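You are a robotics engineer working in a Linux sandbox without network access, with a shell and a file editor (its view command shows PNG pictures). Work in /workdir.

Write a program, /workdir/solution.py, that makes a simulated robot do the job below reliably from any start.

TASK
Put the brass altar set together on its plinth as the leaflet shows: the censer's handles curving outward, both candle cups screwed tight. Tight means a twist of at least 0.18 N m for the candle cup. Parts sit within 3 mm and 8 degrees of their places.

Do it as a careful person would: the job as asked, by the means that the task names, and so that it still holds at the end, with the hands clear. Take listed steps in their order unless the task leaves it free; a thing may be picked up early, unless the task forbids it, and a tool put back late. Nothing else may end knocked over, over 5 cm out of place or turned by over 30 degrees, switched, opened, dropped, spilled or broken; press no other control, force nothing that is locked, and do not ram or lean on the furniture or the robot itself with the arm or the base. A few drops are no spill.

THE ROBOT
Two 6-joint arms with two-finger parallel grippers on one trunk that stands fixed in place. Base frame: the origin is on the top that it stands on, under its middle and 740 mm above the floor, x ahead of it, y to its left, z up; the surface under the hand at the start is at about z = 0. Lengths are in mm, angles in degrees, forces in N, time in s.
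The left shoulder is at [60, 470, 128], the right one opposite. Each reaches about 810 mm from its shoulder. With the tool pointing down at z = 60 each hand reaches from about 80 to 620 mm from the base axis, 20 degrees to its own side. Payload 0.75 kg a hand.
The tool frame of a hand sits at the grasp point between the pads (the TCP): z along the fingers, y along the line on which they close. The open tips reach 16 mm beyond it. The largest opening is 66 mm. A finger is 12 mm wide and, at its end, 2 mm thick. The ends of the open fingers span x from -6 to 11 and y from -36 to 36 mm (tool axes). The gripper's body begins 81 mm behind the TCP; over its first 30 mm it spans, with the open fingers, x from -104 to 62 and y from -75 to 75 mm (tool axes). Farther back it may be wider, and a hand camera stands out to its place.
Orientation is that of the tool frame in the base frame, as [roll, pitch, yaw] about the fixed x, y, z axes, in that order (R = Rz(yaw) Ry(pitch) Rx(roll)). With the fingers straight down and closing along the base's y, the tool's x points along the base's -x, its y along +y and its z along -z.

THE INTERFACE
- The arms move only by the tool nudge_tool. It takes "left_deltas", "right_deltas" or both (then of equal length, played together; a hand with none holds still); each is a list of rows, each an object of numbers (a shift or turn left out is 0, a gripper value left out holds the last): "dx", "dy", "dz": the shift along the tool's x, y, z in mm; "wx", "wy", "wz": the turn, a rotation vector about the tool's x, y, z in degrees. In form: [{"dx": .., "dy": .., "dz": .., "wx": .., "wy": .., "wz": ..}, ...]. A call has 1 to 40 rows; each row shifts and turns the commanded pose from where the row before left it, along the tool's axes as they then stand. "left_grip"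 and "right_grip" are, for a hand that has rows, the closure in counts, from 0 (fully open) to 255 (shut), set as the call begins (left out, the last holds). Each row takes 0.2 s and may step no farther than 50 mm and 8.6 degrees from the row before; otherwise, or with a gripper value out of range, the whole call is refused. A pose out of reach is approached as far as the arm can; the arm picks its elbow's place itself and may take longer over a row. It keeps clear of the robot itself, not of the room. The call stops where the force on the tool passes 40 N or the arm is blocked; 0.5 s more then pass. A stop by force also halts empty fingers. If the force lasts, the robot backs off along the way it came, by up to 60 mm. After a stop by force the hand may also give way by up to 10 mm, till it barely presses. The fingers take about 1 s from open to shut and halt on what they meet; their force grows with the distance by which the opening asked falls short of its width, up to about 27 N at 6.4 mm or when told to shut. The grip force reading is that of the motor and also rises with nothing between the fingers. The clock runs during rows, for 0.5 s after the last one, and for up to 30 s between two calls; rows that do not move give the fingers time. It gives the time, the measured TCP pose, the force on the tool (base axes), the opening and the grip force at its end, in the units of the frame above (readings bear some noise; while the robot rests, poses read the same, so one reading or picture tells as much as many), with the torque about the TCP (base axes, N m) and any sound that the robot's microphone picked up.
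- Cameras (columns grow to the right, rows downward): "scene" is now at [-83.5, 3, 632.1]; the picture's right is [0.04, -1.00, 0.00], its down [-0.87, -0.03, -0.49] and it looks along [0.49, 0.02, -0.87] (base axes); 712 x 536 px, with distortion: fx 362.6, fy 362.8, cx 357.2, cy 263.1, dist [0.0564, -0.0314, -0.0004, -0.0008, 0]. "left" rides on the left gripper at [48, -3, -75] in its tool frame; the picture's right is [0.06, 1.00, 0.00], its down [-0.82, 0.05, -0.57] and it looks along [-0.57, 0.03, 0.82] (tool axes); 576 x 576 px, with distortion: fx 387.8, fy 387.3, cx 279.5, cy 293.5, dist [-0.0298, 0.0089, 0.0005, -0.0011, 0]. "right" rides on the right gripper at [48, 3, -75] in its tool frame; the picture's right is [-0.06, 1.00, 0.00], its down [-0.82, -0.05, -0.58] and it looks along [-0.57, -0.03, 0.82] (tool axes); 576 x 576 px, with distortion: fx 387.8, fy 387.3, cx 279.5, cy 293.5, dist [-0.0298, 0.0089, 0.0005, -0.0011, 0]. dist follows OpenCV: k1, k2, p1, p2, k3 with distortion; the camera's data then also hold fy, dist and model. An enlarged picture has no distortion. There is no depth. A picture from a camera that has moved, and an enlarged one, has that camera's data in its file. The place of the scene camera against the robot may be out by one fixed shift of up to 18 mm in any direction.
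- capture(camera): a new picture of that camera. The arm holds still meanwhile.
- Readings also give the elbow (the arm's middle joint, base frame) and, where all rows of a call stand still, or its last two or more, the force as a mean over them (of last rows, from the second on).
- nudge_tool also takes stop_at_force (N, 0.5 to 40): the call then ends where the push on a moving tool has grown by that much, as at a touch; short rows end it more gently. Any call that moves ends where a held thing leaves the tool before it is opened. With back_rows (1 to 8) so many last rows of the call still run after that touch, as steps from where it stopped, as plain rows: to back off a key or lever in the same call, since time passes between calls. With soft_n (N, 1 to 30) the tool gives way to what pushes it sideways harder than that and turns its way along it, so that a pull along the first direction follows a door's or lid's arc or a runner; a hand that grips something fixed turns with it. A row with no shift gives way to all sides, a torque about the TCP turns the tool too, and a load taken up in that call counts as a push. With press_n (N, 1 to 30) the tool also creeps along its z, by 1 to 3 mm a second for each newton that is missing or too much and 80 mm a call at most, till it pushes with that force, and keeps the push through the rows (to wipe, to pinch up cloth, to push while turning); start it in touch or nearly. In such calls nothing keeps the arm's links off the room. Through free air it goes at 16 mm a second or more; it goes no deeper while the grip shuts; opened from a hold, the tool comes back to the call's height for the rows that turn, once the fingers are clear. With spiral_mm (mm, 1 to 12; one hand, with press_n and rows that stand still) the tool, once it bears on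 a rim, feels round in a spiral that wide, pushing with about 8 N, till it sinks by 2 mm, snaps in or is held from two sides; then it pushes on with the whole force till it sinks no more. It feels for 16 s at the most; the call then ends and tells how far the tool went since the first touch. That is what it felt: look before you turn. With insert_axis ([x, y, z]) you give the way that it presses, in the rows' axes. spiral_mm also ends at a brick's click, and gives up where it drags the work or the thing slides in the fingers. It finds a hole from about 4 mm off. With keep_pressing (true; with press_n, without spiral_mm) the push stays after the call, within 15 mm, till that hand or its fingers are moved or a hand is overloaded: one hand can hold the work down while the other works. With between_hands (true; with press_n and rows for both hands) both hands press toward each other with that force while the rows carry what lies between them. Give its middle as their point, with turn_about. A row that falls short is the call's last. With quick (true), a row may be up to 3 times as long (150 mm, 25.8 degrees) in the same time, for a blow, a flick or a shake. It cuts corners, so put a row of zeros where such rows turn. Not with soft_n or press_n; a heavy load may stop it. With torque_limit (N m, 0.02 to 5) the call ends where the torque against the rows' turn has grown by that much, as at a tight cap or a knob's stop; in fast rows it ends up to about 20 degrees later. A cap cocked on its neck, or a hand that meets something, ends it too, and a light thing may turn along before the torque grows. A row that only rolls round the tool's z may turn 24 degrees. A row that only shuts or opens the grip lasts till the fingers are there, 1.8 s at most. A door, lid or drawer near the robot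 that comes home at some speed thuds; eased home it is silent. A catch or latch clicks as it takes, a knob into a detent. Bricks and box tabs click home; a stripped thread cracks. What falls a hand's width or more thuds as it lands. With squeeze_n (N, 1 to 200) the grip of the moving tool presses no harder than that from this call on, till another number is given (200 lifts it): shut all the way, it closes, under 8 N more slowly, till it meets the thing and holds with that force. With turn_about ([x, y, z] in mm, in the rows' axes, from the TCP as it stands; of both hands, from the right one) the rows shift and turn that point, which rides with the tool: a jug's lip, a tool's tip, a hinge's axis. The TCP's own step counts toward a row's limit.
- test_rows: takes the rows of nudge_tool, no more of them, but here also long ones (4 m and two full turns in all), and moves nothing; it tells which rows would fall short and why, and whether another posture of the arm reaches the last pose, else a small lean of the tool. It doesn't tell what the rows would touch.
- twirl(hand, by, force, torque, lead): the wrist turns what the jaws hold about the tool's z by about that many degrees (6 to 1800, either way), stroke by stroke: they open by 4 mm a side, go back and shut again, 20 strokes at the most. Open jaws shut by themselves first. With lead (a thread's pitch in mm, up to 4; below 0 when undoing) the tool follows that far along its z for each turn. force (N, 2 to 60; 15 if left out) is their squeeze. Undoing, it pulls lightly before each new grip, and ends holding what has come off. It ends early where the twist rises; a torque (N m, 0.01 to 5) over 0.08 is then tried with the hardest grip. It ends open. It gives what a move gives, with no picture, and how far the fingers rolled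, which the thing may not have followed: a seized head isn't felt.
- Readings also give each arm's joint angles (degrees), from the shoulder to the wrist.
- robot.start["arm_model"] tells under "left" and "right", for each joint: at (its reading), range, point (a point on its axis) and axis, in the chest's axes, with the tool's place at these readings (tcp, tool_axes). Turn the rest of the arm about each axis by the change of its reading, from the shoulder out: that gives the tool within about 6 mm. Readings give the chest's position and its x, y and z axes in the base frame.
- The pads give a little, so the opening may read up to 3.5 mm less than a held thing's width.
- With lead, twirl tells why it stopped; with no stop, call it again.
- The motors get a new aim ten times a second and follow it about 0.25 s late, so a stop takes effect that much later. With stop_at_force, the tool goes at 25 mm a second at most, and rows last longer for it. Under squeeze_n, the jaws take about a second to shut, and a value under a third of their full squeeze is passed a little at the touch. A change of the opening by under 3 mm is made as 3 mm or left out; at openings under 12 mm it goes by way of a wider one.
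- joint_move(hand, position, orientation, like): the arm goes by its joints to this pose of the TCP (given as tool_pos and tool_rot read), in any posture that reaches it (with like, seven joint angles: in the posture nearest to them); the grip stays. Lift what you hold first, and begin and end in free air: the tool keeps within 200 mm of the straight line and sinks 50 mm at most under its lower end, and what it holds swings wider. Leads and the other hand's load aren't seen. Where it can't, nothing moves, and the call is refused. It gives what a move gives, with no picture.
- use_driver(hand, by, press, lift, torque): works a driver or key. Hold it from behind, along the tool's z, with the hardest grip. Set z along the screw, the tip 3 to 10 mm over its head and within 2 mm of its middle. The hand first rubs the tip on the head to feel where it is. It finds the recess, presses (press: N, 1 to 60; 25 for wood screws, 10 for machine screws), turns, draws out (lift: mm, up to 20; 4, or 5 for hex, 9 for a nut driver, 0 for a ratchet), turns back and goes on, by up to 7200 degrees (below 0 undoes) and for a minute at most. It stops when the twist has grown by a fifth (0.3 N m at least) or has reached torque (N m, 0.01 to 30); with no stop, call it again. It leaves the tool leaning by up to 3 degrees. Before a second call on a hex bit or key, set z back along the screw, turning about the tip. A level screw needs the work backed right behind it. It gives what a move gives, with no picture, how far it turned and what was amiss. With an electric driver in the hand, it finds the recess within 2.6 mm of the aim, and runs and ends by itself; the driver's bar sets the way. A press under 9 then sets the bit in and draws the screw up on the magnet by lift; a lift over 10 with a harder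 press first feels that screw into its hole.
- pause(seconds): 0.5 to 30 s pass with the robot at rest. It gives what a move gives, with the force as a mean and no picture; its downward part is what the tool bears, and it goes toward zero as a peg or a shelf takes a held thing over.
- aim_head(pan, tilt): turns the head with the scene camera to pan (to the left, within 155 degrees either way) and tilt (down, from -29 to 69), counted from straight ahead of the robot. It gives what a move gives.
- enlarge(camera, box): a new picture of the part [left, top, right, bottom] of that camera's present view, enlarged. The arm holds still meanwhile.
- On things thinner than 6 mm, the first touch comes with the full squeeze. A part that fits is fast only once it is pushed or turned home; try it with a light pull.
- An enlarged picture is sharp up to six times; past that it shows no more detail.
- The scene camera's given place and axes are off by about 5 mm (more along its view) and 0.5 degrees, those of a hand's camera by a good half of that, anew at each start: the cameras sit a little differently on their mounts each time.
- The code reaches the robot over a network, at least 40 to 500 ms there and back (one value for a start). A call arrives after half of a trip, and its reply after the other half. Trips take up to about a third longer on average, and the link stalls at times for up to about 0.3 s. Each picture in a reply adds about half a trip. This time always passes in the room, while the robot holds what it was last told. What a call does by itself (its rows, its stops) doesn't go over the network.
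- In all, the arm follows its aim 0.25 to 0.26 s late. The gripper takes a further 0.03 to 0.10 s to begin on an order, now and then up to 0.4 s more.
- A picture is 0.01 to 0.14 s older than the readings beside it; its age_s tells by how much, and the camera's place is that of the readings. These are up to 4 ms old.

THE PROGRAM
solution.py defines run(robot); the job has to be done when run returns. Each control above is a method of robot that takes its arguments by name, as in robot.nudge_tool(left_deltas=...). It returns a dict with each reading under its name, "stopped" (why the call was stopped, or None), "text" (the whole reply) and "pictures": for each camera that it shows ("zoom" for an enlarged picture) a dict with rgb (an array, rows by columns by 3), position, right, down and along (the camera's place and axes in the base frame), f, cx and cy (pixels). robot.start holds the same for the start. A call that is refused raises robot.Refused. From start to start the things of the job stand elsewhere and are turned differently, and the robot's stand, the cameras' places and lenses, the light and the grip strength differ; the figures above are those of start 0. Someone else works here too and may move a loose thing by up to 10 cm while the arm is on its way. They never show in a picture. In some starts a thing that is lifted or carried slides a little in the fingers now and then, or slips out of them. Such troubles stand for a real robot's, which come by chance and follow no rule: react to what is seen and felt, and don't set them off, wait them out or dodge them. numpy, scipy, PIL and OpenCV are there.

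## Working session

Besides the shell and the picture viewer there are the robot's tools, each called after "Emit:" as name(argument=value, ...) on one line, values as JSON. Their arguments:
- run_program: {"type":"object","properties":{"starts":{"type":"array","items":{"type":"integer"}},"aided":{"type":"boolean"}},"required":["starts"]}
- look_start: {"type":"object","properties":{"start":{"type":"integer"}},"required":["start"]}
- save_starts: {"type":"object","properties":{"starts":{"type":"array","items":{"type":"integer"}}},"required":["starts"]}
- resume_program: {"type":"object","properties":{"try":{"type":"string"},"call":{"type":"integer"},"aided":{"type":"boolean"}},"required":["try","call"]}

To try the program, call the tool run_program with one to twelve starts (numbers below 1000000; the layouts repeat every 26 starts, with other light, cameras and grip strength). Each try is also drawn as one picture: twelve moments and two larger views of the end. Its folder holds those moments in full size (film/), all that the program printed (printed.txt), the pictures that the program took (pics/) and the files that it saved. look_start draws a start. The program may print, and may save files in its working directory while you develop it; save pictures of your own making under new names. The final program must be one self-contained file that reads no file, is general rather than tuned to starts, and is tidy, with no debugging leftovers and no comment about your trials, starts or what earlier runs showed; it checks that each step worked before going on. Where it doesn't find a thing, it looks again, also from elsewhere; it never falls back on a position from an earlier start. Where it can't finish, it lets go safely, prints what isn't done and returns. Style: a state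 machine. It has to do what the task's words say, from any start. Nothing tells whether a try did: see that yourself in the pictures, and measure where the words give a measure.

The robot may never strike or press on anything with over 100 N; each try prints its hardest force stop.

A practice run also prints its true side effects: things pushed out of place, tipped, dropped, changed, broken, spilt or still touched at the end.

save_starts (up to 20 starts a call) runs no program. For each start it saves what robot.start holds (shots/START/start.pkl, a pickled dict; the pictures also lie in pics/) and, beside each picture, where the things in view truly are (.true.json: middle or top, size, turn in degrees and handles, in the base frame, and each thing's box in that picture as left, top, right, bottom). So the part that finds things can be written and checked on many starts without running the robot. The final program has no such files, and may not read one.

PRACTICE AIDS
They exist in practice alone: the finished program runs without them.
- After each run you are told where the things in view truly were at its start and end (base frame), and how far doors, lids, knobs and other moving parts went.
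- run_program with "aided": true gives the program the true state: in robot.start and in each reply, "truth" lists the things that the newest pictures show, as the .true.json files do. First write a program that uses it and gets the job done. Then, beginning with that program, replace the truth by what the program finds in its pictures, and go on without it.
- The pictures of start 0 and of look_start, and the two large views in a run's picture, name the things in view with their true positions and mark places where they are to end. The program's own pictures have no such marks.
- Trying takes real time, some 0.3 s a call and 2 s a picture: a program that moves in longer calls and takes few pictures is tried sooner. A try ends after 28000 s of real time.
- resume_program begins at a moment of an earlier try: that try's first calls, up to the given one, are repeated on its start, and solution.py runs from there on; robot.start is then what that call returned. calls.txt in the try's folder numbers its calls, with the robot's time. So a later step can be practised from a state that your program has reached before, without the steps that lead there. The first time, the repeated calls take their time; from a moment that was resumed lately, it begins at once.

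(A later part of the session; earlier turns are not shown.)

```bash
cd /workdir; cat src/a_geometry.py; cat src/c_vision.py
```

```text
import itertools
from collections import namedtuple

import cv2
import numpy as np
from scipy import ndimage
from scipy.spatial.transform import Rotation


# ---------------------------------------------------------------- poses (mm, degrees)

def rot(vector):
    """Rotation matrix of a rotation vector in degrees."""
    return cv2.Rodrigues(np.radians(np.asarray(vector, float)))[0]


def rotvec(R):
    return np.degrees(Rotation.from_matrix(R).as_rotvec())


def rot_x(a):
    c, s = np.cos(np.radians(a)), np.sin(np.radians(a))
    return np.array([[1, 0, 0], [0, c, -s], [0, s, c]])


def rot_y(a):
    c, s = np.cos(np.radians(a)), np.sin(np.radians(a))
    return np.array([[c, 0, s], [0, 1, 0], [-s, 0, c]])


def rot_z(a):
    c, s = np.cos(np.radians(a)), np.sin(np.radians(a))
    return np.array([[c, -s, 0], [s, c, 0], [0, 0, 1]])


def pose(R=None, p=(0, 0, 0)):
    T = np.eye(4)
    if R is not None:
        T[:3, :3] = R
    T[:3, 3] = p
    return T


def shift(x=0.0, y=0.0, z=0.0):
    return pose(p=(x, y, z))


def inverse(T):
    return pose(T[:3, :3].T, -T[:3, :3].T @ T[:3, 3])


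def apply(T, points):
    return np.asarray(points) @ T[:3, :3].T + T[:3, 3]


def from_twist(twist):
    return pose(rot(twist[3:]), twist[:3])


def to_twist(T):
    return np.r_[T[:3, 3], rotvec(T[:3, :3])]


def blend(A, B, f):
    """The pose at fraction f of the straight way from A to B."""
    turn = rotvec(A[:3, :3].T @ B[:3, :3])
    return pose(A[:3, :3] @ rot(turn * f), A[:3, 3] + (B[:3, 3] - A[:3, 3]) * f)


def gap(A, B):
    """Distance and angle between two poses."""
    cosine = (np.trace(A[:3, :3].T @ B[:3, :3]) - 1) / 2
    return np.linalg.norm(A[:3, 3] - B[:3, 3]), np.degrees(np.arccos(np.clip(cosine, -1, 1)))


def unit(v):
    v = np.asarray(v, float)
    return v / np.maximum(np.linalg.norm(v, axis=-1, keepdims=True), 1e-12)


def angle_between(a, b):
    return np.degrees(np.arccos(np.clip(unit(a) @ unit(b), -1, 1)))


def swing(a, b):
    """The smallest rotation that turns direction a into direction b."""
    return rot(unit(np.cross(a, b)) * angle_between(a, b))


def heading(v):
    return np.degrees(np.arctan2(v[1], v[0]))


def wrap(a):
    return (a + 180) % 360 - 180


def orthonormal(R):
    U, _, Vt = np.linalg.svd(R)
    return U @ Vt


UP = np.array([0.0, 0.0, 1.0])


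# ---------------------------------------------------------------- meshes

def skin(rings):
    """A closed solid through rings of equally many points, anticlockwise seen from above."""
    rings = np.asarray(rings, float)
    count, n = rings.shape[:2]
    faces = []
    for k in range(count - 1):
        for i in range(n):
            a, b = k * n + i, k * n + (i + 1) % n
            faces += [(a, b, b + n), (a, b + n, a + n)]
    last = (count - 1) * n
    for i in range(1, n - 1):
        faces += [(0, i + 1, i), (last, last + i, last + i + 1)]
    return rings.reshape(-1, 3), np.array(faces)


def loft(sections, x=0.0):
    """A solid through rectangles given as (length, width, height), centred at x."""
    corners = np.array([(1, 1), (-1, 1), (-1, -1), (1, -1)]) / 2
    return skin([[(x + cx * a, cy * b, z) for cx, cy in corners] for a, b, z in sections])


def lathe(profile, segments=32):
    """A turned solid whose profile is given as (radius, height)."""
    t = np.arange(segments) * 2 * np.pi / segments
    return skin([np.c_[r * np.cos(t), r * np.sin(t), np.full(segments, z)] for r, z in profile])


def tube(profile, segments=32):
    """A turned solid with a bore: its profile is a closed loop."""
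    vertices, faces = lathe(profile + profile[:1], segments)
    count = len(profile) * segments
    return vertices[:count], faces[:2 * count] % count


def bent_bar(sides, thickness):
    """A flat bar in the xz plane through pairs of (outer, inner) points."""
    h = thickness / 2
    return skin([[(a[0], h, a[1]), (b[0], h, b[1]), (b[0], -h, b[1]), (a[0], -h, a[1])] for a, b in sides])


class Mesh:
    """Solids of one material, with what is needed to draw their outlines and creases."""

    def __init__(self, material, *solids):
        self.material = material
        offsets = np.cumsum([0] + [len(v) for v, _ in solids])
        self.vertices = np.vstack([v for v, _ in solids])
        self.faces = np.vstack([f + o for (_, f), o in zip(solids, offsets)])
        a, b, c = self.vertices[self.faces.T]
        self.normals = unit(np.cross(b - a, c - a))
        owners = {}
        for k, face in enumerate(self.faces.tolist()):
            for i, j in zip(face, face[1:] + face[:1]):
                owners.setdefault((min(i, j), max(i, j)), []).append(k)
        edges, sides = np.array(list(owners)), np.array(list(owners.values()))
        bend = np.sum(self.normals[sides[:, 0]] * self.normals[sides[:, 1]], axis=1)
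        keep = bend < 0.9999
        self.edges, self.sides, self.creased = edges[keep], sides[keep], bend[keep] < 0.88
        self.low, self.high = self.vertices.min(0), self.vertices.max(0)
        self.middle = (self.low + self.high) / 2
        self.radius = np.linalg.norm(self.vertices - self.middle, axis=1).max()
        self.corners = np.array(list(itertools.product(*zip(self.low, self.high))))
from a_geometry import *


# ---------------------------------------------------------------- fitting shapes to pictures

class Frame:
    """A pose relative to a parent frame, with a belief that a fit may refine."""

    def __init__(self, T, parent=None, sigma=None):
        self.parent = parent
        self.believe(T, sigma)

    def believe(self, T, sigma=None, axes=None):
        """Sets the pose and how sure it is: sigma holds mm and degrees along the given axes."""
        self.T, self.prior, self.information = T, T, None
        if sigma is not None:
            weights = np.diag(1 / np.asarray(sigma, float))
            if axes is not None:
                weights = weights @ np.kron(np.eye(2), axes)
            self.information = weights.T @ weights

    def chain(self):
        return [self] + (self.parent.chain() if self.parent else [])

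    @property
    def world(self):
        return self.parent.world @ self.T if self.parent else self.T


class Body(Frame):
    """A frame with a shape."""

    def __init__(self, mesh, T, parent=None, sigma=None):
        super().__init__(T, parent, sigma)
        self.mesh = mesh


class View:
    """An undistorted picture and the frame of the camera that took it."""

    def __init__(self, picture, frame):
        self.frame = frame
        self.focal = np.array([picture["f"], picture.get("fy", picture["f"])], float)
        self.centre = np.array([picture["cx"], picture["cy"]], float)
        rgb = np.ascontiguousarray(picture["rgb"], np.uint8)
        self.size = np.array(rgb.shape[1::-1])
        if picture.get("dist") is not None:
            K = np.array([[self.focal[0], 0, self.centre[0]], [0, self.focal[1], self.centre[1]], [0, 0, 1]])
            maps = cv2.initUndistortRectifyMap(K, np.asarray(picture["dist"], float), None, K,
                                               rgb.shape[1::-1], cv2.CV_32FC1)
            rgb = cv2.remap(rgb, *maps, cv2.INTER_CUBIC, borderMode=cv2.BORDER_REPLICATE)
        self.rgb = cv2.GaussianBlur(rgb.astype(np.float32), (0, 0), 0.6)

    def pixels(self, points):
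        """Pixels of points given in the camera's frame."""
        return points[..., :2] / np.maximum(points[..., 2:], 1.0) * self.focal + self.centre

    def project(self, points):
        return self.pixels(apply(inverse(self.frame.world), points))

    def rays(self, pixels):
        flat = (np.asarray(pixels, float) - self.centre) / self.focal
        return np.concatenate([flat, np.ones(flat.shape[:-1] + (1,))], axis=-1)

    def on_level(self, pixels, z):
        """Where the lines of sight through the pixels reach the height z."""
        T = self.frame.world
        d = self.rays(pixels) @ T[:3, :3].T
        return T[:3, 3] + d * (z - T[2, 3]) / np.minimum(d[..., 2:], -1e-3)

    def holds(self, pixels, border=0):
        return np.all((pixels >= border) & (pixels <= self.size - 1 - border), axis=-1)

    def sample(self, image, pixels):
        return cv2.remap(image, pixels.astype(np.float32), None, cv2.INTER_LINEAR,
                         borderMode=cv2.BORDER_REPLICATE)

    def cast(self, bodies, pixels):
        """For each pixel the index of the nearest body (-1 for none) and its depth."""
        rays = self.rays(pixels).astype(np.float32)
        nearness, index = np.full(len(rays), 1e-6, np.float32), np.full(len(rays), -1)
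        to_camera = inverse(self.frame.world)
        for k, body in enumerate(bodies):
            vertices = apply(to_camera @ body.world, body.mesh.vertices)
            if vertices[:, 2].max() < 1:
                continue
            outline = self.pixels(vertices)
            near = np.flatnonzero(np.all((pixels >= outline.min(0)) & (pixels <= outline.max(0)), axis=1))
            if not len(near):
                continue
            a, b, c = vertices[body.mesh.faces.T]
            planes = np.array([np.cross(b, c), np.cross(c, a), np.cross(a, b)])
            volume = np.sum(planes[0] * a, axis=1)
            front = volume < -1e-3
            if not front.any():
                continue
            planes = (planes[:, front] / volume[front, None]).astype(np.float32)
            u, v, w = planes @ rays[near].T
            found = ((u + v + w) * (np.minimum(np.minimum(u, v), w) >= 0)).max(0)
            nearer = found > nearness[near]
            nearness[near[nearer]], index[near[nearer]] = found[nearer], k
        return index, 1 / nearness


def camera_pose(picture):
    axes = np.array([picture["right"], picture["down"], picture["along"]], float).T
    return pose(orthonormal(axes), picture["position"])


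# The mix of the logarithms of red, green and blue by which a material stands out from the others.
STANDS_OUT = {"brass": (0, 1, -1), "red wood": (1, -1, 0), "light wood": (1, 0, -1), "black": (0, -0.4, -0.4)}
Marks = namedtuple("Marks", "view body edge along points normals targets weights outline found")


def edge_samples(view, body, bodies, spacing):
    """Visible points on a body's edges, their normals in the picture, and which of them are outline."""
    mesh = body.mesh
    T = inverse(view.frame.world) @ body.world
    vertices = apply(T, mesh.vertices)
    facing = np.sum((mesh.normals @ T[:3, :3].T) * unit(vertices[mesh.faces[:, 0]]), axis=1)[mesh.sides]
    front = facing < 0
    drawn = (front[:, 0] != front[:, 1]) | (mesh.creased & front.all(1))
    drawn = np.flatnonzero(drawn & (vertices[mesh.edges, 2].min(1) > 15))
    ends = view.pixels(vertices[mesh.edges[drawn]])
    lengths = np.linalg.norm(ends[:, 1] - ends[:, 0], axis=1)
    total = np.cumsum(lengths)
    if not len(total):
        return None
    places = np.arange(spacing / 2, total[-1], max(spacing, total[-1] / 900))
    k = np.searchsorted(total, places)
    edge, along = mesh.edges[drawn[k]], 1 - (total[k] - places) / lengths[k]
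    a, b = vertices[edge.T]
    along = along * a[:, 2] / (along * a[:, 2] + (1 - along) * b[:, 2])
    points = a + (b - a) * along[:, None]
    pixels = view.pixels(points)
    normals = unit(ends[k, 1] - ends[k, 0])[:, ::-1] * (1, -1)
    inside = view.holds(pixels, 5)
    edge, along, points, pixels, normals = (v[inside] for v in (edge, along, points, pixels, normals))
    index, depth = view.cast(bodies, np.vstack([pixels, pixels + 1.5 * normals, pixels - 1.5 * normals]))
    index, depth = index.reshape(3, -1), depth.reshape(3, -1)
    own = np.array([b.mesh.material == mesh.material for b in bodies] + [False])[index[1:]]
    mine = index[1:] == bodies.index(body)
    covered = (~mine & (depth[1:] < points[:, 2] - 4)).any(0)
    visible = (depth[0] > points[:, 2] - 0.7) & mine.any(0) & ~covered
    normals = np.where((own[0] & ~own[1])[:, None], -normals, normals)
    return tuple(v[visible] for v in (edge, along, pixels, normals, own[0] != own[1]))


def find_edges(view, body, bodies, reach, creases, spacing=5.0):
    """Looks along the normals of a body's edges for the matching steps in the picture."""
    samples = edge_samples(view, body, bodies, spacing)
    if samples is None:
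        return None
    edge, along, pixels, normals, outline = (v[samples[4] | creases] for v in samples)
    if not len(edge):
        return None
    steps = np.arange(-np.ceil(reach) - 4, np.ceil(reach) + 4.1, 0.5)
    line = pixels[:, None] + normals[:, None] * steps[:, None]
    tangent = (normals[:, ::-1] * (1, -1))[:, None]
    colours = sum(view.sample(view.rgb, line + tangent * t) for t in (-1.5, 0, 1.5)) / 3
    logs = np.log(colours + 12)
    ratio = logs @ np.array(STANDS_OUT[body.mesh.material], np.float32)
    drop = (ratio[:, :-6] - ratio[:, 6:]) / 0.22
    change = np.linalg.norm(logs[:, :-4] - logs[:, 4:], axis=2)[:, 1:-1] / 0.22
    strength = np.where(outline[:, None], drop, change)
    offsets = steps[3:-3]
    peak = np.zeros(strength.shape, bool)
    peak[:, 1:-1] = (strength[:, 1:-1] >= strength[:, :-2]) & (strength[:, 1:-1] > strength[:, 2:])
    window = np.where(outline, reach, min(reach, 3.0))[:, None]
    score = np.tanh(strength / 1.5) * np.exp(-0.5 * (offsets / window) ** 2) * peak * (np.abs(offsets) <= window)
    best, rows = score.argmax(1), np.arange(len(edge))
    found = (score[rows, best] > 0) & (strength[rows, best] > 0.55)

    # The edge lies where the colour changes fastest; a parabola gives the fraction of a pixel.
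    near = np.clip(best[:, None] + 3 + np.arange(-5, 6), 0, len(steps) - 1)
    patch = colours[rows[:, None], near]
    axis = unit(patch[:, 8] - patch[:, 2])
    slope = np.einsum("nkc,nc->nk", patch[:, 2:] - patch[:, :-2], axis)
    top = slope[:, 2:-2].argmax(1) + 2
    before, middle, after = (slope[rows, top + d] for d in (-1, 0, 1))
    fraction = np.clip(0.5 * (before - after) / np.minimum(before - 2 * middle + after, -1e-6), -1, 1)
    offset = offsets[best] + 0.5 * (top - 4 + fraction)
    weights = found * np.tanh(strength[rows, best] / 1.5) * np.where(outline, 1.0, 0.5)
    a, b = body.mesh.vertices[edge.T]
    return Marks(view, body, edge, along, a + (b - a) * along[:, None], normals,
                 pixels + normals * offset[:, None], weights, outline, found)


def misses(marks):
    """How far, in pixels, each edge point lies from the step that was found for it."""
    return np.sum((marks.view.project(apply(marks.body.world, marks.points)) - marks.targets) * marks.normals, axis=1)


def derivatives(marks, free):
    """How the misses change with the twists of the free frames."""
    view, camera = marks.view, marks.view.frame.world
    points = apply(marks.body.world, marks.points)
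    seen = apply(inverse(camera), points)
    slope = marks.normals * view.focal / seen[:, 2:]
    slope = np.c_[slope, -np.sum(slope * seen[:, :2], axis=1) / seen[:, 2]] @ camera[:3, :3].T
    J = np.zeros((len(points), 6 * len(free)))
    carrying, viewing = marks.body.chain(), view.frame.chain()
    for k, frame in enumerate(free):
        sign = (frame in carrying) - (frame in viewing)
        if sign:
            T = frame.world
            turning = np.radians(np.cross(points - T[:3, 3], slope))
            J[:, 6 * k:6 * k + 6] = sign * np.c_[slope @ T[:3, :3], turning @ T[:3, :3]]
    return J


def adjust(all_marks, free, tolerance):
    """One robust least-squares step on the free frames. Returns their joint information."""
    H, g = np.zeros((6 * len(free),) * 2), np.zeros(6 * len(free))
    for k, frame in enumerate(free):
        block = slice(6 * k, 6 * k + 6)
        H[block, block] = frame.information
        g[block] = frame.information @ to_twist(inverse(frame.prior) @ frame.T)
    for marks in all_marks:
        miss, J = misses(marks), derivatives(marks, free)
        weights = marks.weights / (1 + (miss / tolerance) ** 2) ** 2 / max(tolerance, 1.0) ** 2
        H += J.T @ (J * weights[:, None])
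        g += J.T @ (miss * weights)
    step = -np.linalg.solve(H, g)
    for k, frame in enumerate(free):
        frame.T = frame.T @ from_twist(step[6 * k:6 * k + 6])
    return H


class Fit:
    """Moves the free frames until the edges of the watched bodies match the views."""

    def __init__(self, views, watched, bodies, free, reaches=(12, 8, 5, 3, 2.5)):
        self.free = free
        for reach in reaches:
            marks = (find_edges(v, b, bodies, reach, reach < 6) for v in views for b in watched)
            self.marks = [m for m in marks if m is not None]
            for tolerance in (reach, reach * 0.6, reach * 0.45):
                self.information = adjust(self.marks, free, tolerance)

    def agreement(self, body=None, view=None):
        """The share of outline points that the pictures bear out, and how many there are."""
        chosen = [m for m in self.marks if body in (None, m.body) and view in (None, m.view)]
        hits = sum(np.sum(m.outline & m.found & (np.abs(misses(m)) < 1.5)) for m in chosen)
        count = sum(np.sum(m.outline) for m in chosen)
        return hits / max(count, 1), count

    def covariance(self, frame):
        k = 6 * self.free.index(frame)
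        return np.linalg.inv(self.information)[k:k + 6, k:k + 6]
```

```bash
cd /workdir; cat dev/kin0.py; cat dev/shapes0.py
```

```text
import numpy as np, pickle
from scipy.spatial.transform import Rotation as Rot
def Rx(a): return Rot.from_euler('x',a,degrees=True).as_matrix()
def Ry(a): return Rot.from_euler('y',a,degrees=True).as_matrix()
def Rz(a): return Rot.from_euler('z',a,degrees=True).as_matrix()
def pose(R=np.eye(3),p=(0,0,0)):
    T=np.eye(4);T[:3,:3]=R;T[:3,3]=p;return T
inv=np.linalg.inv
def rv(R): return np.degrees(Rot.from_matrix(R).as_rotvec())
class Arm:
    def __init__(s,robot,side,log=None):
        s.robot,s.side=robot,side; s.sg=-1 if side=='left' else 1
        s.sh=np.array([60,470*-s.sg,128.]); s.log=log if log is not None else []
        s.r=robot.start; s.cmd=s.read(); s.q=s.ik(s.cmd)
    def read(s,r=None):
        r=r or s.r
        return pose(Rot.from_euler('xyz',r[s.side+'_tool_rot'],degrees=True).as_matrix(),r[s.side+'_tool_pos'])
    def fk(s,q):
        a,sh,e,r,p,t=q
        R=Rz(a)@Ry(sh+e)@Rz(r)@Ry(p)@Rz(t)
        return pose(R,s.sh+Rz(a)@(Ry(sh)@[60,0,300]+Ry(sh+e)@[0,0,300])+R[:,2]*199.8)
    def ik(s,T):
        w=T[:3,3]-199.8*T[:3,2]-s.sh
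        a=np.degrees(np.arctan2(w[1],w[0])); h=np.hypot(w[0],w[1]); d=np.linalg.norm(w)
        L1,L2=np.hypot(60,300),300
        c=(d*d-L1*L1-L2*L2)/(2*L1*L2)
        if abs(c)>0.995: return None
        b=np.arccos(c); up=np.arctan2(h,w[2])-np.arctan2(L2*np.sin(b),L1+L2*c)
        off=np.degrees(np.arctan2(60,300)); sh=np.degrees(up)-off; e=np.degrees(b)+off
        M=(Rz(a)@Ry(sh+e)).T@T[:3,:3]
        p=np.degrees(np.arccos(np.clip(M[2,2],-1,1))); r=np.degrees(np.arctan2(M[1,2],M[0,2])); t=np.degrees(np.arctan2(M[2,1],-M[2,0]))
        q=np.array([a,sh,e,r,p,t])
        if sh>70 or p>126 or abs(t)>174 or abs(r)>174: return None
        return q
    def rows(s,poses):
        out=[];c=s.cmd
        for T in poses:
            D=inv(c)@T; w=rv(D[:3,:3]); out.append(dict(zip(('dx','dy','dz','wx','wy','wz'),map(float,[*D[:3,3],*w])))); c=T
        return out
    def play(s,poses,grip=None,**k):
        for i in range(0,len(poses),40):
            a={s.side+'_deltas':s.rows(poses[i:i+40])}
            if grip is not None: a[s.side+'_grip']=grip
            s.r=s.robot.nudge_tool(**a,**k); s.cmd=poses[i:i+40][-1]
            s.log.append((s.side,s.cmd,{k:v for k,v in s.r.items() if k!='pictures'}))
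            if s.r['stopped']: print('STOP',s.r['stopped']); s.cmd=s.read(); break
        return s.r
    def line(s,T,step=25,ang=7,**k):
        w=rv(s.cmd[:3,:3].T@T[:3,:3]); d=T[:3,3]-s.cmd[:3,3]
        n=int(max(1,np.ceil(np.linalg.norm(d)/step),np.ceil(np.linalg.norm(w)/ang)))
        return s.play([pose(s.cmd[:3,:3]@Rot.from_rotvec(w*i/n,degrees=True).as_matrix(),s.cmd[:3,3]+d*i/n) for i in range(1,n+1)],**k)
    def joint(s,T,step=35,**k):
        q0,q1=s.ik(s.cmd),s.ik(T)
        n=1
        while True:
            P=[s.fk(q0+(q1-q0)*i/n) for i in range(n+1)]
            if all(np.linalg.norm(a[:3,3]-b[:3,3])<step and np.linalg.norm(rv(a[:3,:3].T@b[:3,:3]))<8 for a,b in zip(P,P[1:])): break
            n+=1
        return s.play(P[1:],**k)
    def raised(s,T,z):
        for dz in np.arange(z-T[2,3],0,-10):
            U=T.copy();U[2,3]+=dz
            if s.ik(U) is not None: return U
        return T
    def go(s,T,z=220,**k):
        U=s.raised(s.cmd,z)
        if U is not s.cmd: s.line(U)
        s.joint(s.raised(T,z)); return s.line(T,**k)
    def hold(s,n=3,**k): return s.play([s.cmd]*n,**k)
def tool(p,az,lean=0,roll=0):
    return pose(Rz(az)@Ry(180-lean)@Rz(roll),p)
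def campose(side):
    sg=1 if side=='left' else -1
    R=np.array([[0.06*sg,1,0],[-0.82,0.05*sg,-0.57],[-0.57,0.03*sg,0.82]]).T
    U,_,V=np.linalg.svd(R); return pose(U@V,[48,-3*sg,-75])
def picpose(p): return pose(np.array([p['right'],p['down'],p['along']]).T,p['position'])
def proj(p,X):
    Y=(np.asarray(X,float)-p['position'])@np.array([p['right'],p['down'],p['along']]).T
    return Y[...,:2]/Y[...,2:]*p['f']+[p['cx'],p['cy']]
import sys; sys.path.insert(0,'/workdir/src')
from c_vision import *
def stand(p): return Mesh('brass',loft([(72,52,0),(72,52,p['h1']),(p['a'],p['b'],p['h2']),(p['a'],p['b'],38),(p['ia']+2*p['c'],p['ib']+2*p['c'],38),(p['ia'],p['ib'],38-p['c']),(p['ia'],p['ib'],p['fl'])]))
def bowl(p):
    s=[loft([(p['fa'],p['fb'],0),(p['fa'],p['fb'],p['h0']),(p['a0'],p['b0'],p['h0']),(p['a1'],p['b1'],p['h1']),(p['a2'],p['b2'],p['h2']),(p['a'],p['b'],p['H']),(p['a']-2*p['w'],p['b']-2*p['w'],p['H']),(p['a2']-2*p['w'],p['b2']-2*p['w'],p['fl'])])]
    for sg in(-1,1):
        s.append(loft([(p['lw'],p['lw'],p['l0']),(p['lw'],p['lw'],p['l1']),(p['sw']+2.4,p['sw']+2.4,p['l1']),(p['sw'],p['sw'],p['l1']-1.2),(p['sw'],p['sw'],p['l1']-13)],sg*p['lx']))
        s.append(loft([(8,p['bw'],p['b0z']),(8,p['bw'],p['b1z'])],sg*48))
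    return Mesh('brass',*s)
def lid(p): return Mesh('brass',loft([(p['pa'],p['pb'],0),(p['pa'],p['pb'],p['h0']),(p['a'],p['b'],p['h0']),(p['a'],p['b'],p['h0b']),(p['a1'],p['b1'],p['h1']),(p['a2'],p['b2'],p['h2'])]),lathe([(p['r0'],p['h2']),(p['r0'],p['k1']),(p['r1'],p['k2']),(p['r2'],p['k3']),(0.3,p['H'])],24))
def foot(p): return Mesh('brass',loft([(52,52,0),(52,52,p['h'])]),lathe([(p['r0'],p['h']),(p['r1'],p['z1']),(p['r2'],p['z2']),(p['r3'],p['z3'])]),lathe([(p['r'],p['z3']),(p['r'],p['H']-p['c']),(p['r']-p['c'],p['H'])],16))
def stem(p): return Mesh('brass',tube([(p['ri']+p['c'],0),(p['r0'],0),(p['r1'],p['z1']),(p['r2'],p['z2']),(p['r3'],p['z3']),(p['r4'],p['z4']),(p['r5'],p['z5']),(p['r6'],p['z6']),(p['r7'],p['z7']),(p['r8'],56),(p['ri']+p['c'],56),(p['ri'],56-p['c']),(p['ri'],p['c'])],24))
def dish(p): return Mesh('brass',tube([(p['ri']+1,0),(p['rb'],0),(p['rb'],p['z0']),(p['r0'],p['z0']),(p['r'],p['H']),(p['rw'],p['H']),(p['rw'],p['fl']),(p['ri'],p['fl']),(p['ri'],1)],40))
def cup(p): return Mesh('brass',lathe([(p['ri'],12),(p['ri'],p['c']),(p['ri']+p['c'],0),(p['r0'],0),(p['r0'],p['z0']),(p['r'],p['z1']),(p['r'],36),(p['rw'],36),(p['rw'],p['fl'])],24))
def handle(p): return Mesh('brass',loft([(p['t'],p['t2'],0),(p['t'],p['t2'],p['z0'])]),bent_bar([((p['w'],p['z0']),(-p['w'],p['z0'])),((p['x1'],p['z1']),(p['x2'],p['z2'])),((p['x3'],p['z3']),(p['x4'],p['z4'])),((p['x5'],p['z5']),(p['x6'],p['z6']))],p['th']))
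def plinth(p):
    c=p['c']; s=[loft([(370-2*c,110-2*c,0),(370,110,c),(370,110,p['h']-c),(370-2*c,110-2*c,p['h'])])]
    for x,a in((-p['x'],52),(0,72),(p['x'],52)):
        g,w,e=2*p['g'],2*p['w'],2*p['e']
        s.append(loft([(a+w,52+w,p['h']),(a+w,52+w,30),(a+g+e,52+g+e,30),(a+g,52+g,30-p['e']),(a+g,52+g,p['h']+.01)],x))
    return Mesh('red wood',*s)
def block(p): return Mesh('light wood',loft([(110,50,0),(110,50,p['h']-1),(108,48,p['h'])]),*[loft([(p['w'],p['w'],p['h']),(p['w'],p['w'],24),(p['s']+2.4,p['s']+2.4,24),(p['s'],p['s'],22.8),(p['s'],p['s'],11)],sg*p['x']) for sg in(-1,1)])
P={'censer stand':(stand,dict(h1=14,a=50,b=34,h2=26,ia=38,ib=24,c=1.2,fl=26)),
'censer bowl':(bowl,dict(fa=37,fb=23,h0=11,a0=56,b0=34,a1=76,b1=46,h1=21,a2=92,b2=54,h2=32,a=94,b=56,H=72,w=2.5,fl=34,lw=17,l0=34,l1=54,sw=10,lx=58.5,bw=12,b0z=36,b1z=50)),
'censer lid':(lid,dict(pa=86,pb=48,h0=5,a=96,b=58,h0b=6,a1=58,b1=32,h1=24,a2=18,b2=12,h2=33,r0=5,k1=38,r1=8.5,k2=43,r2=8.5,k3=50,H=61)),
'candlestick foot':(foot,dict(h=14,r0=23,r1=19,z1=21,r2=11,z2=29,r3=8,z3=34,r=3,H=109,c=0.8)),
'candlestick stem':(stem,dict(ri=3.3,c=1,r0=9.5,r1=10.5,z1=5,r2=7.5,z2=8,r3=11.5,z3=20,r4=12.5,z4=30,r5=11,z5=40,r6=8,z6=49,r7=10,z7=51,r8=10.5)),
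'drip dish':(dish,dict(ri=3.3,rb=10,z0=4,r0=29,r=29,H=16,rw=26,fl=7)),
'candle cup':(cup,dict(ri=3.1,c=1,r0=8.5,z0=14,r=13.5,z1=18,rw=10.5,fl=21)),
'censer handle':(handle,dict(t=9,t2=9,z0=12,w=5.5,x1=6,z1=38,x2=-5,z2=42,x3=20,z3=58,x4=13,z4=66,x5=26,z5=61,x6=25,z6=69,th=12)),
'altar plinth':(plinth,dict(c=1.2,h=24,x=130,g=0.6,w=5,e=1.2)),
'handle block':(block,dict(h=10,w=20,s=10,x=28))}
def truth_pose(o,mesh):
    R=rot_z(o['yaw'])
    return pose(R,np.array(o['centre'])-R@mesh.middle)
def draw(view,bodies,watched=None,scale=1,marks=None):
    im=cv2.resize(view.rgb.clip(0,255).astype(np.uint8),None,fx=scale,fy=scale,interpolation=cv2.INTER_CUBIC)
    for b in watched or bodies:
        s=edge_samples(view,b,bodies,3.0/scale)
        if s is None: continue
        for u,o in zip(s[2],s[4]):
            x,y=np.round((u+.5)*scale-.5).astype(int); im[y:y+1+(scale>1),x:x+1+(scale>1)]=(255,0,255) if o else (0,255,255)
    return im
def sheet(ims,name,cols=4,size=500):
    rows=(len(ims)+cols-1)//cols; W=np.zeros((rows*size,cols*size,3),np.uint8)
    for j,im in enumerate(ims):
        f=size/max(im.shape[:2]); im=cv2.resize(im,None,fx=f,fy=f,interpolation=cv2.INTER_AREA)[:size,:size]
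        W[(j//cols)*size:(j//cols)*size+im.shape[0],(j%cols)*size:(j%cols)*size+im.shape[1]]=im
    cv2.imwrite(name,W[...,::-1])
def read_pose(r,side): return pose(Rotation.from_euler('xyz',r[side+'_tool_rot'],degrees=True).as_matrix(),r[side+'_tool_pos'])
def rectify(view,T,ax,ur,vr,s=5,grid=10,gamma=1.0):
    """plane through T's origin spanned by its axes ax"""
    u=np.arange(ur[0],ur[1],1/s); v=np.arange(vr[1],vr[0],-1/s)
    U,V=np.meshgrid(u,v); X=T[:3,3]+U[...,None]*T[:3,ax[0]]+V[...,None]*T[:3,ax[1]]
    im=cv2.remap(view.rgb,view.project(X).astype(np.float32),None,cv2.INTER_CUBIC)
    im=(255*(im.clip(0,255)/255)**gamma).astype(np.uint8)
    for a in range(int(np.ceil(ur[0]/grid))*grid,int(ur[1]),grid):
        x=int(round((a-ur[0])*s)); im[::4,x]=(255,255,0); cv2.putText(im,str(a),(x+2,12),0,.4,(255,255,0),1)
    for a in range(int(np.ceil(vr[0]/grid))*grid+grid,int(vr[1]),grid):
        y=int(round((vr[1]-a)*s)); im[y,::4]=(255,255,0); cv2.putText(im,str(a),(2,y-2),0,.4,(255,255,0),1)
    return im
def tile(rows,name):
    w=max(sum(i.shape[1] for i in r) for r in rows); W=np.zeros((sum(max(i.shape[0] for i in r) for r in rows),w,3),np.uint8); y=0
    for r in rows:
        x=0
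        for i in r: W[y:y+i.shape[0],x:x+i.shape[1]]=i; x+=i.shape[1]
        y+=max(i.shape[0] for i in r)
    cv2.imwrite(name,W[...,::-1])
def finger(p,sg):
    rings=[]
    for z,x0,x1,y0,y1 in((-72,-19,19,6,26),(-52,-27,28,5.5,26),(-32,p['xa'],p['xb'],p['ya'],p['yb']),(-5,p['xc'],p['xd'],p['yc'],p['yd']),(16,p['x0'],p['x1'],p['y0'],p['y1'])):
        if sg<0: y0,y1=-y1,-y0
        rings.append([(x1,y1,z),(x0,y1,z),(x0,y0,z),(x1,y0,z)])
    return Mesh('black',skin(rings))
FP=dict(xa=-20,xb=18.5,ya=4,yb=23,xc=-10.4,xd=12.6,yc=1.7,yd=11,x0=-3,x1=8,y0=0,y1=2)
```

```bash
cd /workdir; cat dev/t5.py dev/t6.py dev/t7.py dev/ba.py; cat solution.py; ls runs shots/0 shots/0/pics
```

```text
from ba import *
from PIL import Image
np.set_printoptions(precision=2,suppress=True,linewidth=160)
o5,_=pickle.load(open('/workdir/runs/005_start2/out.pkl','rb'))
o6,_=pickle.load(open('/workdir/runs/006_start2/out.pkl','rb'))
Pp,S,BT=pickle.load(open('ba1.pkl','rb')); FP,mounts=pickle.load(open('fing.pkl','rb'))
truth=json.load(open('/workdir/shots/2/pics/000_scene.true.json'))['things']
for n in P: P[n][1].update(Pp[n])
P['censer stand'][1].update(c=1.2,ia=38,ib=24); P['censer bowl'][1].update(w=2.5,H=72); P['altar plinth'][1].update(c=1.2,h=24,x=130,g=0.8,w=5,e=1.2); P['candlestick foot'][1].update(H=109,c=.8); P['censer handle'][1].update(th=12)
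P0=copy.deepcopy(P)
M={n:f(p) for n,(f,p) in P.items()}
for o in truth: o['dy']=180
B=scene_bodies(truth,M)
FM={sg:finger(FP,sg) for sg in(1,-1)}
st=[]
def station(side,r,pics,tag):
    t=Frame(read_pose(r,side),sigma=[6,6,6,3,3,3]); cam=Frame(mounts[2,side],t)
    F=[Body(FM[sg],shift(y=sg*r[side+'_opening']/2),t) for sg in(1,-1)]
    st.append((t,[View(p,cam) for p in pics],F,tag,side,r))
for i in range(0,len(o5),2): station(o5[i][1],o5[i][4],[o5[i][3],o5[i+1][3]],o5[i][2]['name'])
for tag,side,cmd,p,r in o6:
    if tag[0] in'hr': station(side,dict(r,cmd=cmd),[p],tag)
sv=[]; sf=Frame(S[-1],sigma=[15,15,15,1,1,1])
for n in('009','011','012','013'):
    p=json.load(open(f'/workdir/runs/003_start2/pics/{n}_zoom.json')); p['rgb']=np.array(Image.open(f'/workdir/runs/003_start2/pics/{n}_zoom.png'))
    sv.append(View(p,sf))
st.append((sf,sv,[],'scene',None,None))
def getmarks(views,F,reach,cr,sp=6):
    ms=[]
    for v in views:
        u=v.project(np.array([apply(b.world,b.mesh.middle) for b in B]))
        for b,x in zip(B,u):
            d=apply(inverse(v.frame.world)@b.world,b.mesh.middle)[2]
            if d<30 or not v.holds(x,-b.mesh.radius*v.focal[0]/d) or v.focal[0]/d<0.8: continue
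            m=find_edges(v,b,B+F,reach,cr,sp)
            if m is not None: ms.append(m)
    return ms
t0=time.time()
for fr,vs,F,n,side,r in st:
    for reach in(30,22,15,10,7,5):
        ms=getmarks(vs[:1] if n!='scene' else vs,F,reach,False)
        for tol in(reach,reach*.6,reach*.45): adjust(ms,[fr],tol)
print(time.time()-t0)
free=[s[0] for s in st]+B
fixed=[('censer stand','c'),('altar plinth','e'),('altar plinth','h'),('candlestick foot','H'),('candlestick foot','c')]
for it,reach in enumerate((6,5,4,3,3,2.5,2.5)):
    ms=[m for s in st for m in getmarks(s[1],s[2],reach,it>=1)]
    for tol in(reach*.6,reach*.4): C=shape_step(ms,free,B,P,list(P),tol,P0=P0,fixed=fixed)
    e=np.concatenate([misses(fresh(m))[m.outline&m.found] for m in ms]); print(it,len(e),np.median(np.abs(e)),np.median(e),time.time()-t0)
for n in P: print(n,' '.join(f'{k}={v:.2f}'+('?' if C.get((n,k),0)>.2 else '') for k,v in P[n][1].items()))
res=[]
for s in st[:-1]:
    ms=getmarks(s[1],s[2],2.5,True); H=adjust(ms,[s[0]],1.0)
    ag=sum((m.outline&m.found&(np.abs(misses(m))<1.5)).sum() for m in ms)/max(1,sum(m.outline.sum() for m in ms))
    res.append((s[3],s[4],s[5],s[0].T,ag,H))
pickle.dump(({n:P[n][1] for n in P},res,[b.T for b in B],sf.T),open('ba2.pkl','wb'))
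print(np.array([r[4] for r in res]))
V=lambda i,k=1: st[i][1][k]
a=rectify(sv[3],B[0].T@shift(z=30),(0,1),(90,175),(-40,40),8,5,.6)
a2=rectify(V(1),B[0].T@shift(z=30),(0,1),(-175,-90),(-40,40),8,5,.6)
b=rectify(V(3),B[1].T@shift(z=38),(0,1),(-40,40),(-30,30),9,5)
c=rectify(V(7),B[2].T@shift(z=54),(0,1),(-72,-40),(-16,16),20,2)
d=rectify(V(31,0),B[4].T@shift(y=6),(2,0),(-5,75),(-12,33),10,5)
e=rectify(sv[2],B[4].T@shift(y=6),(2,0),(-5,75),(-12,33),10,5)
f=rectify(V(16),pose(rot_z(heading(B[5].T[:3,3]-V(16).frame.world[:3,3])),B[5].T[:3,3]),(1,2),(-12,12),(85,115),15,5)
tile([[a,a2,c],[d,e,f],[b]],'/tmp/x.png')
from ba import *
from PIL import Image
np.set_printoptions(precision=2,suppress=True,linewidth=160)
o5,_=pickle.load(open('/workdir/runs/005_start2/out.pkl','rb'))
o6,_=pickle.load(open('/workdir/runs/006_start2/out.pkl','rb'))
Pp,S,BT=pickle.load(open('ba1.pkl','rb')); FP,mounts=pickle.load(open('fing.pkl','rb'))
truth=json.load(open('/workdir/shots/2/pics/000_scene.true.json'))['things']
for n in P: P[n][1].update(Pp[n])
P['censer stand'][1].update(c=1.2,ia=38,ib=24); P['censer bowl'][1].update(w=2.5,H=72); P['altar plinth'][1].update(c=1.2,h=24,x=130,g=0.8,w=5,e=1.2); P['candlestick foot'][1].update(H=109,c=.8); P['censer handle'][1].update(th=12)
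Q=pickle.load(open('ba2.pkl','rb'))[0]
for n in P: P[n][1].update(Q[n])
P['altar plinth'][1].update(c=1.5,x=135,g=0.6,w=5.5,e=2); P['censer stand'][1].update(c=1.5,ia=37,ib=25,fl=26); P['candle cup'][1].update(ri=3.2,c=1.1,r0=9,r=13.4,rw=10.5)
P['candlestick foot'][1].update(c=1.2); P['censer handle'][1].update(th=12,t=9,t2=9,w=6,x1=6,x2=-6); P['censer bowl'][1].update(fa=36,fb=24,h0=12); P['drip dish'][1].update(H=16)
P0=copy.deepcopy(P)
M={n:f(p) for n,(f,p) in P.items()}
for o in truth: o['dy']=180
B=scene_bodies(truth,M)
FM={sg:finger(FP,sg) for sg in(1,-1)}
st=[]
def station(side,r,pics,tag):
    t=Frame(read_pose(r,side),sigma=[6,6,6,3,3,3]); cam=Frame(mounts[2,side],t)
    F=[Body(FM[sg],shift(y=sg*r[side+'_opening']/2),t) for sg in(1,-1)]
    st.append((t,[View(p,cam) for p in pics],F,tag,side,r))
for i in range(0,len(o5),2): station(o5[i][1],o5[i][4],[o5[i][3],o5[i+1][3]],o5[i][2]['name'])
for tag,side,cmd,p,r in o6:
    if tag[0] in'hr': station(side,dict(r,cmd=cmd),[p],tag)
sv=[]; sf=Frame(S[-1],sigma=[15,15,15,1,1,1])
for n in('009','011','012','013'):
    p=json.load(open(f'/workdir/runs/003_start2/pics/{n}_zoom.json')); p['rgb']=np.array(Image.open(f'/workdir/runs/003_start2/pics/{n}_zoom.png'))
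    sv.append(View(p,sf))
st.append((sf,sv,[],'scene',None,None))
def getmarks(views,F,reach,cr,sp=6):
    ms=[]
    for v in views:
        u=v.project(np.array([apply(b.world,b.mesh.middle) for b in B]))
        for b,x in zip(B,u):
            d=apply(inverse(v.frame.world)@b.world,b.mesh.middle)[2]
            if d<30 or not v.holds(x,-b.mesh.radius*v.focal[0]/d) or v.focal[0]/d<0.8: continue
            m=find_edges(v,b,B+F,reach,cr,sp)
            if m is not None: ms.append(m)
    return ms
t0=time.time()
for fr,vs,F,n,side,r in st:
    for reach in(30,22,15,10,7,5):
        ms=getmarks(vs[:1] if n!='scene' else vs,F,reach,False)
        for tol in(reach,reach*.6,reach*.45): adjust(ms,[fr],tol)
print(time.time()-t0)
free=[s[0] for s in st]+B
fixed=[('censer stand','c'),('altar plinth','e'),('altar plinth','h'),('candlestick foot','H'),('candlestick foot','c'),('candle cup','ri'),('candle cup','c'),('censer handle','th')]
for it,reach in enumerate((6,5,4,3,3,2.5,2.5)):
    ms=[m for s in st for m in getmarks(s[1],s[2],reach,it>=1)]
    for tol in(reach*.6,reach*.4): C=shape_step(ms,free,B,P,list(P),tol,P0=P0,fixed=fixed)
    e=np.concatenate([misses(fresh(m))[m.outline&m.found] for m in ms]); print(it,len(e),np.median(np.abs(e)),np.median(e),time.time()-t0)
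for n in P: print(n,' '.join(f'{k}={v:.2f}'+('?' if C.get((n,k),0)>.2 else '') for k,v in P[n][1].items()))
res=[]
for s in st[:-1]:
    ms=getmarks(s[1],s[2],2.5,True); H=adjust(ms,[s[0]],1.0)
    ag=sum((m.outline&m.found&(np.abs(misses(m))<1.5)).sum() for m in ms)/max(1,sum(m.outline.sum() for m in ms))
    res.append((s[3],s[4],s[5],s[0].T,ag,H))
pickle.dump(({n:P[n][1] for n in P},res,[b.T for b in B],sf.T),open('ba3.pkl','wb'))
print(np.percentile([r[4] for r in res],[1,10,50,90]))
for n in P:
    e=np.concatenate([misses(fresh(m))[m.outline&m.found] for m in [m for s in st[::3] for m in getmarks(s[1],s[2],3,False)] if m.body.name==n]); print(n,len(e),np.percentile(e,[5,25,50,75,95]))
from ba import *
import kin0
np.set_printoptions(precision=2,suppress=True,linewidth=160)
Pp,res,BT,sf=pickle.load(open('ba3.pkl','rb'))
for tag,side,r,T,ag,H in res:
    if tag[0] in 'hr' and len(tag)==2:
        R=read_pose(r,side); C=r['cmd']
        print(tag,'cmd-read',C[:3,3]-R[:3,3],'true-read',T[:3,3]-R[:3,3],rotvec(T[:3,:3]@R[:3,:3].T),'F',np.array(r['left_force']).round(0))
from shapes0 import *
import pickle,json,time,copy
def finger_mask(pics):
    med=np.median([p['rgb'] for p in pics],axis=0).astype(np.uint8)
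    m=(med.max(2)<95).astype(np.uint8)
    return cv2.dilate(m,np.ones((13,13),np.uint8))
def drop(m,keep): return m._replace(**{k:getattr(m,k)[keep] for k in('edge','along','points','normals','targets','weights','outline','found')})
def fresh(m):
    a,b=m.body.mesh.vertices[m.edge.T]; return m._replace(points=a+(b-a)*m.along[:,None])
def unmasked(m):
    v=m.view
    if not hasattr(v,'fmask'): return m
    base=v.base
    u=np.round(base.pixels(v.rays(m.targets))).astype(int).clip(0,575)
    return drop(m,v.fmask[u[:,1],u[:,0]]==0)
def shape_step(marks,free,bodies,Pp,names,tol,fixed=(),sig=3.0,P0=None):
    keys=[(n,k) for n in names for k in Pp[n][1] if (n,k) not in fixed]
    dV={}
    for n,k in keys:
        f,p=Pp[n]; q=dict(p); q[k]+=0.01
        dV[n,k]=(f(q).vertices-f(p).vertices)/0.01
    N=6*len(free); H=np.zeros((N+len(keys),)*2); g=np.zeros(N+len(keys))
    for k,fr in enumerate(free):
        b=slice(6*k,6*k+6); H[b,b]=fr.information; g[b]=fr.information@to_twist(inverse(fr.prior)@fr.T)
    for j,(n,k) in enumerate(keys):
        H[N+j,N+j]=1/sig**2; g[N+j]=(Pp[n][1][k]-P0[n][1][k])/sig**2
    for m in marks:
        if not len(m.edge): continue
        m=fresh(m); miss=misses(m); J=np.zeros((len(miss),N+len(keys))); J[:,:N]=derivatives(m,free)
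        Jb=derivatives(m,[m.body])[:,:3]; e=m.edge
        for j,(n,k) in enumerate(keys):
            if n==m.body.name:
                d=dV[n,k]; J[:,N+j]=np.sum(Jb*(d[e[:,0]]*(1-m.along[:,None])+d[e[:,1]]*m.along[:,None]),1)
        w=m.weights/(1+(miss/tol)**2)**2/max(tol,1)**2
        c=np.flatnonzero(np.abs(J).sum(0)); Jc=J[:,c]
        H[np.ix_(c,c)]+=Jc.T@(Jc*w[:,None]); g[c]+=Jc.T@(miss*w)
    s=-np.linalg.solve(H,g); C=np.sqrt(np.diag(np.linalg.inv(H)))
    for k,fr in enumerate(free): fr.T=fr.T@from_twist(s[6*k:6*k+6])
    for j,(n,k) in enumerate(keys): Pp[n][1][k]+=s[N+j]
    M={n:Pp[n][0](Pp[n][1]) for n in names}
    for b in bodies:
        if b.name in M: b.mesh=M[b.name]
    return {k:C[N+j] for j,k in enumerate(keys)}
def scene_bodies(truth,M):
    B=[]
    for o in truth:
        if o['name'] not in M: continue
        m=M[o['name']];T=truth_pose(o,m); sg=[.4,.4,.02,.02,.02,.4]
        if o['name']=='candle cup':
            R=rot_z(o['yaw']+o.get('dy',0))@rot_y(o['tilt']); T=pose(R,np.array(o['centre'])-R@m.middle); sg=[1,1,1,20,20,1]
        if o['name']=='censer handle':
            R=rot_z(o['yaw'])@rot_x(o.get('side',90)); T=pose(R,np.array(o['centre'])-R@m.middle); sg=[1,.2,1,.2,1,.2]
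        b=Body(m,T,sigma=sg); b.name=o['name']; B.append(b)
    return B
import sys; sys.path.insert(0,'/workdir/dev')
from kin0 import *
def run(robot):
    log=[]; A={h:Arm(robot,h,log) for h in('left','right')}
    out=[]; a=A['left']; sc=robot.start['pictures']['scene']
    def cap(a,tag):
        p=robot.capture(camera=a.side)['pictures'][a.side]; out.append((tag,a.side,a.cmd,p,a.r))
    home=a.cmd
    c=np.array([200,60,200.]); d=c-sc['position']; d/=np.linalg.norm(d)
    z=np.cross(d,[0,0,1]); z/=np.linalg.norm(z); z*=-np.sign(z[1])
    R0=np.array([d,np.cross(z,d),z]).T
    first=True
    for roll in(0,45,90,135,-45,-90,-135,180):
        T=pose(R0@Rz(roll),c)
        if a.ik(T) is None: print('skip',roll); continue
        a.joint(T); a.hold(3)
        for tag,off,h in(('f',-30,52),('g',-110,125)):
            u=proj(sc,a.read()[:3,3]+z*off)
            p=robot.enlarge(camera='scene',box=[int(v) for v in(u[0]-h,u[1]-h*.75,u[0]+h,u[1]+h*.75)])['pictures']['zoom']
            out.append((f'{tag}{roll}','scene',a.cmd,p,a.r))
    a.joint(tool([250,250,230],-45,0,0))
    for side in('left','right'):
        b=A[side]
        b.go(tool([230,-100*b.sg,150],0,-20 ,0) if side=='left' else tool([330,-450,150],0,0,0))
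        for g in(0,50,100,150,200,230,255,0):
            b.hold(6,grip=g); cap(b,f'open{g}'); print(side,g,b.r[side+'_opening'],b.r[side+'_grasp_force'])
        if side=='left': b.go(home)
    T0=tool([380,200,170],-40,0,0); a.go(T0); a.hold(3); cap(a,'h0')
    for ax in range(3):
        for sg,n in((1,5),(-1,7),(1,2)):
            for i in range(n):
                T=a.cmd.copy(); T[ax,3]+=2*sg; a.line(T); cap(a,f'h{ax}')
    for ax in range(3):
        for sg,n in((1,3),(-1,5),(1,2)):
            for i in range(n):
                w=np.zeros(3); w[ax]=sg*1.5
                a.line(a.cmd@pose(Rot.from_rotvec(w,degrees=True).as_matrix())); cap(a,f'r{ax}')
    rng=np.random.default_rng(0)
    for side,n in(('left',36),('right',28)):
        a=A[side]; k=0; home=a.cmd
        while k<n:
            tgt=np.array([rng.uniform(250,450),rng.uniform(0,380) if side=='left' else rng.uniform(-250,60),20])
            az=np.degrees(np.arctan2(*(tgt-a.sh)[1::-1]))
            R=Rz(az+rng.uniform(-70,70))@Ry(180-rng.uniform(-5,45))@Rz(rng.choice([0,0,180,90,-90])+rng.uniform(-30,30))
            ax=R@campose(side)[:3,2]
            if ax[2]>-0.55: continue
            T=pose(R,tgt-ax*rng.uniform(230,330)-R@campose(side)[:3,3])
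            q=a.ik(T)
            if q is None or abs(q[3])>90 or q[4]<20 or T[2,3]<150 or T[0,3]>450: continue
            a.go(T,z=200); a.hold(2); cap(a,'rand'); k+=1
        a.go(tool([300,-400*a.sg,250],0))
    pickle.dump((out,log),open('out.pkl','wb'))
runs:
003_start2
004_start2
005_start2
006_start2

shots/0:
pics
start.pkl

shots/0/pics:
000_left.json
000_left.png
000_left.true.json
000_right.json
000_right.png
000_right.true.json
000_scene.json
000_scene.png
000_scene.true.json
```

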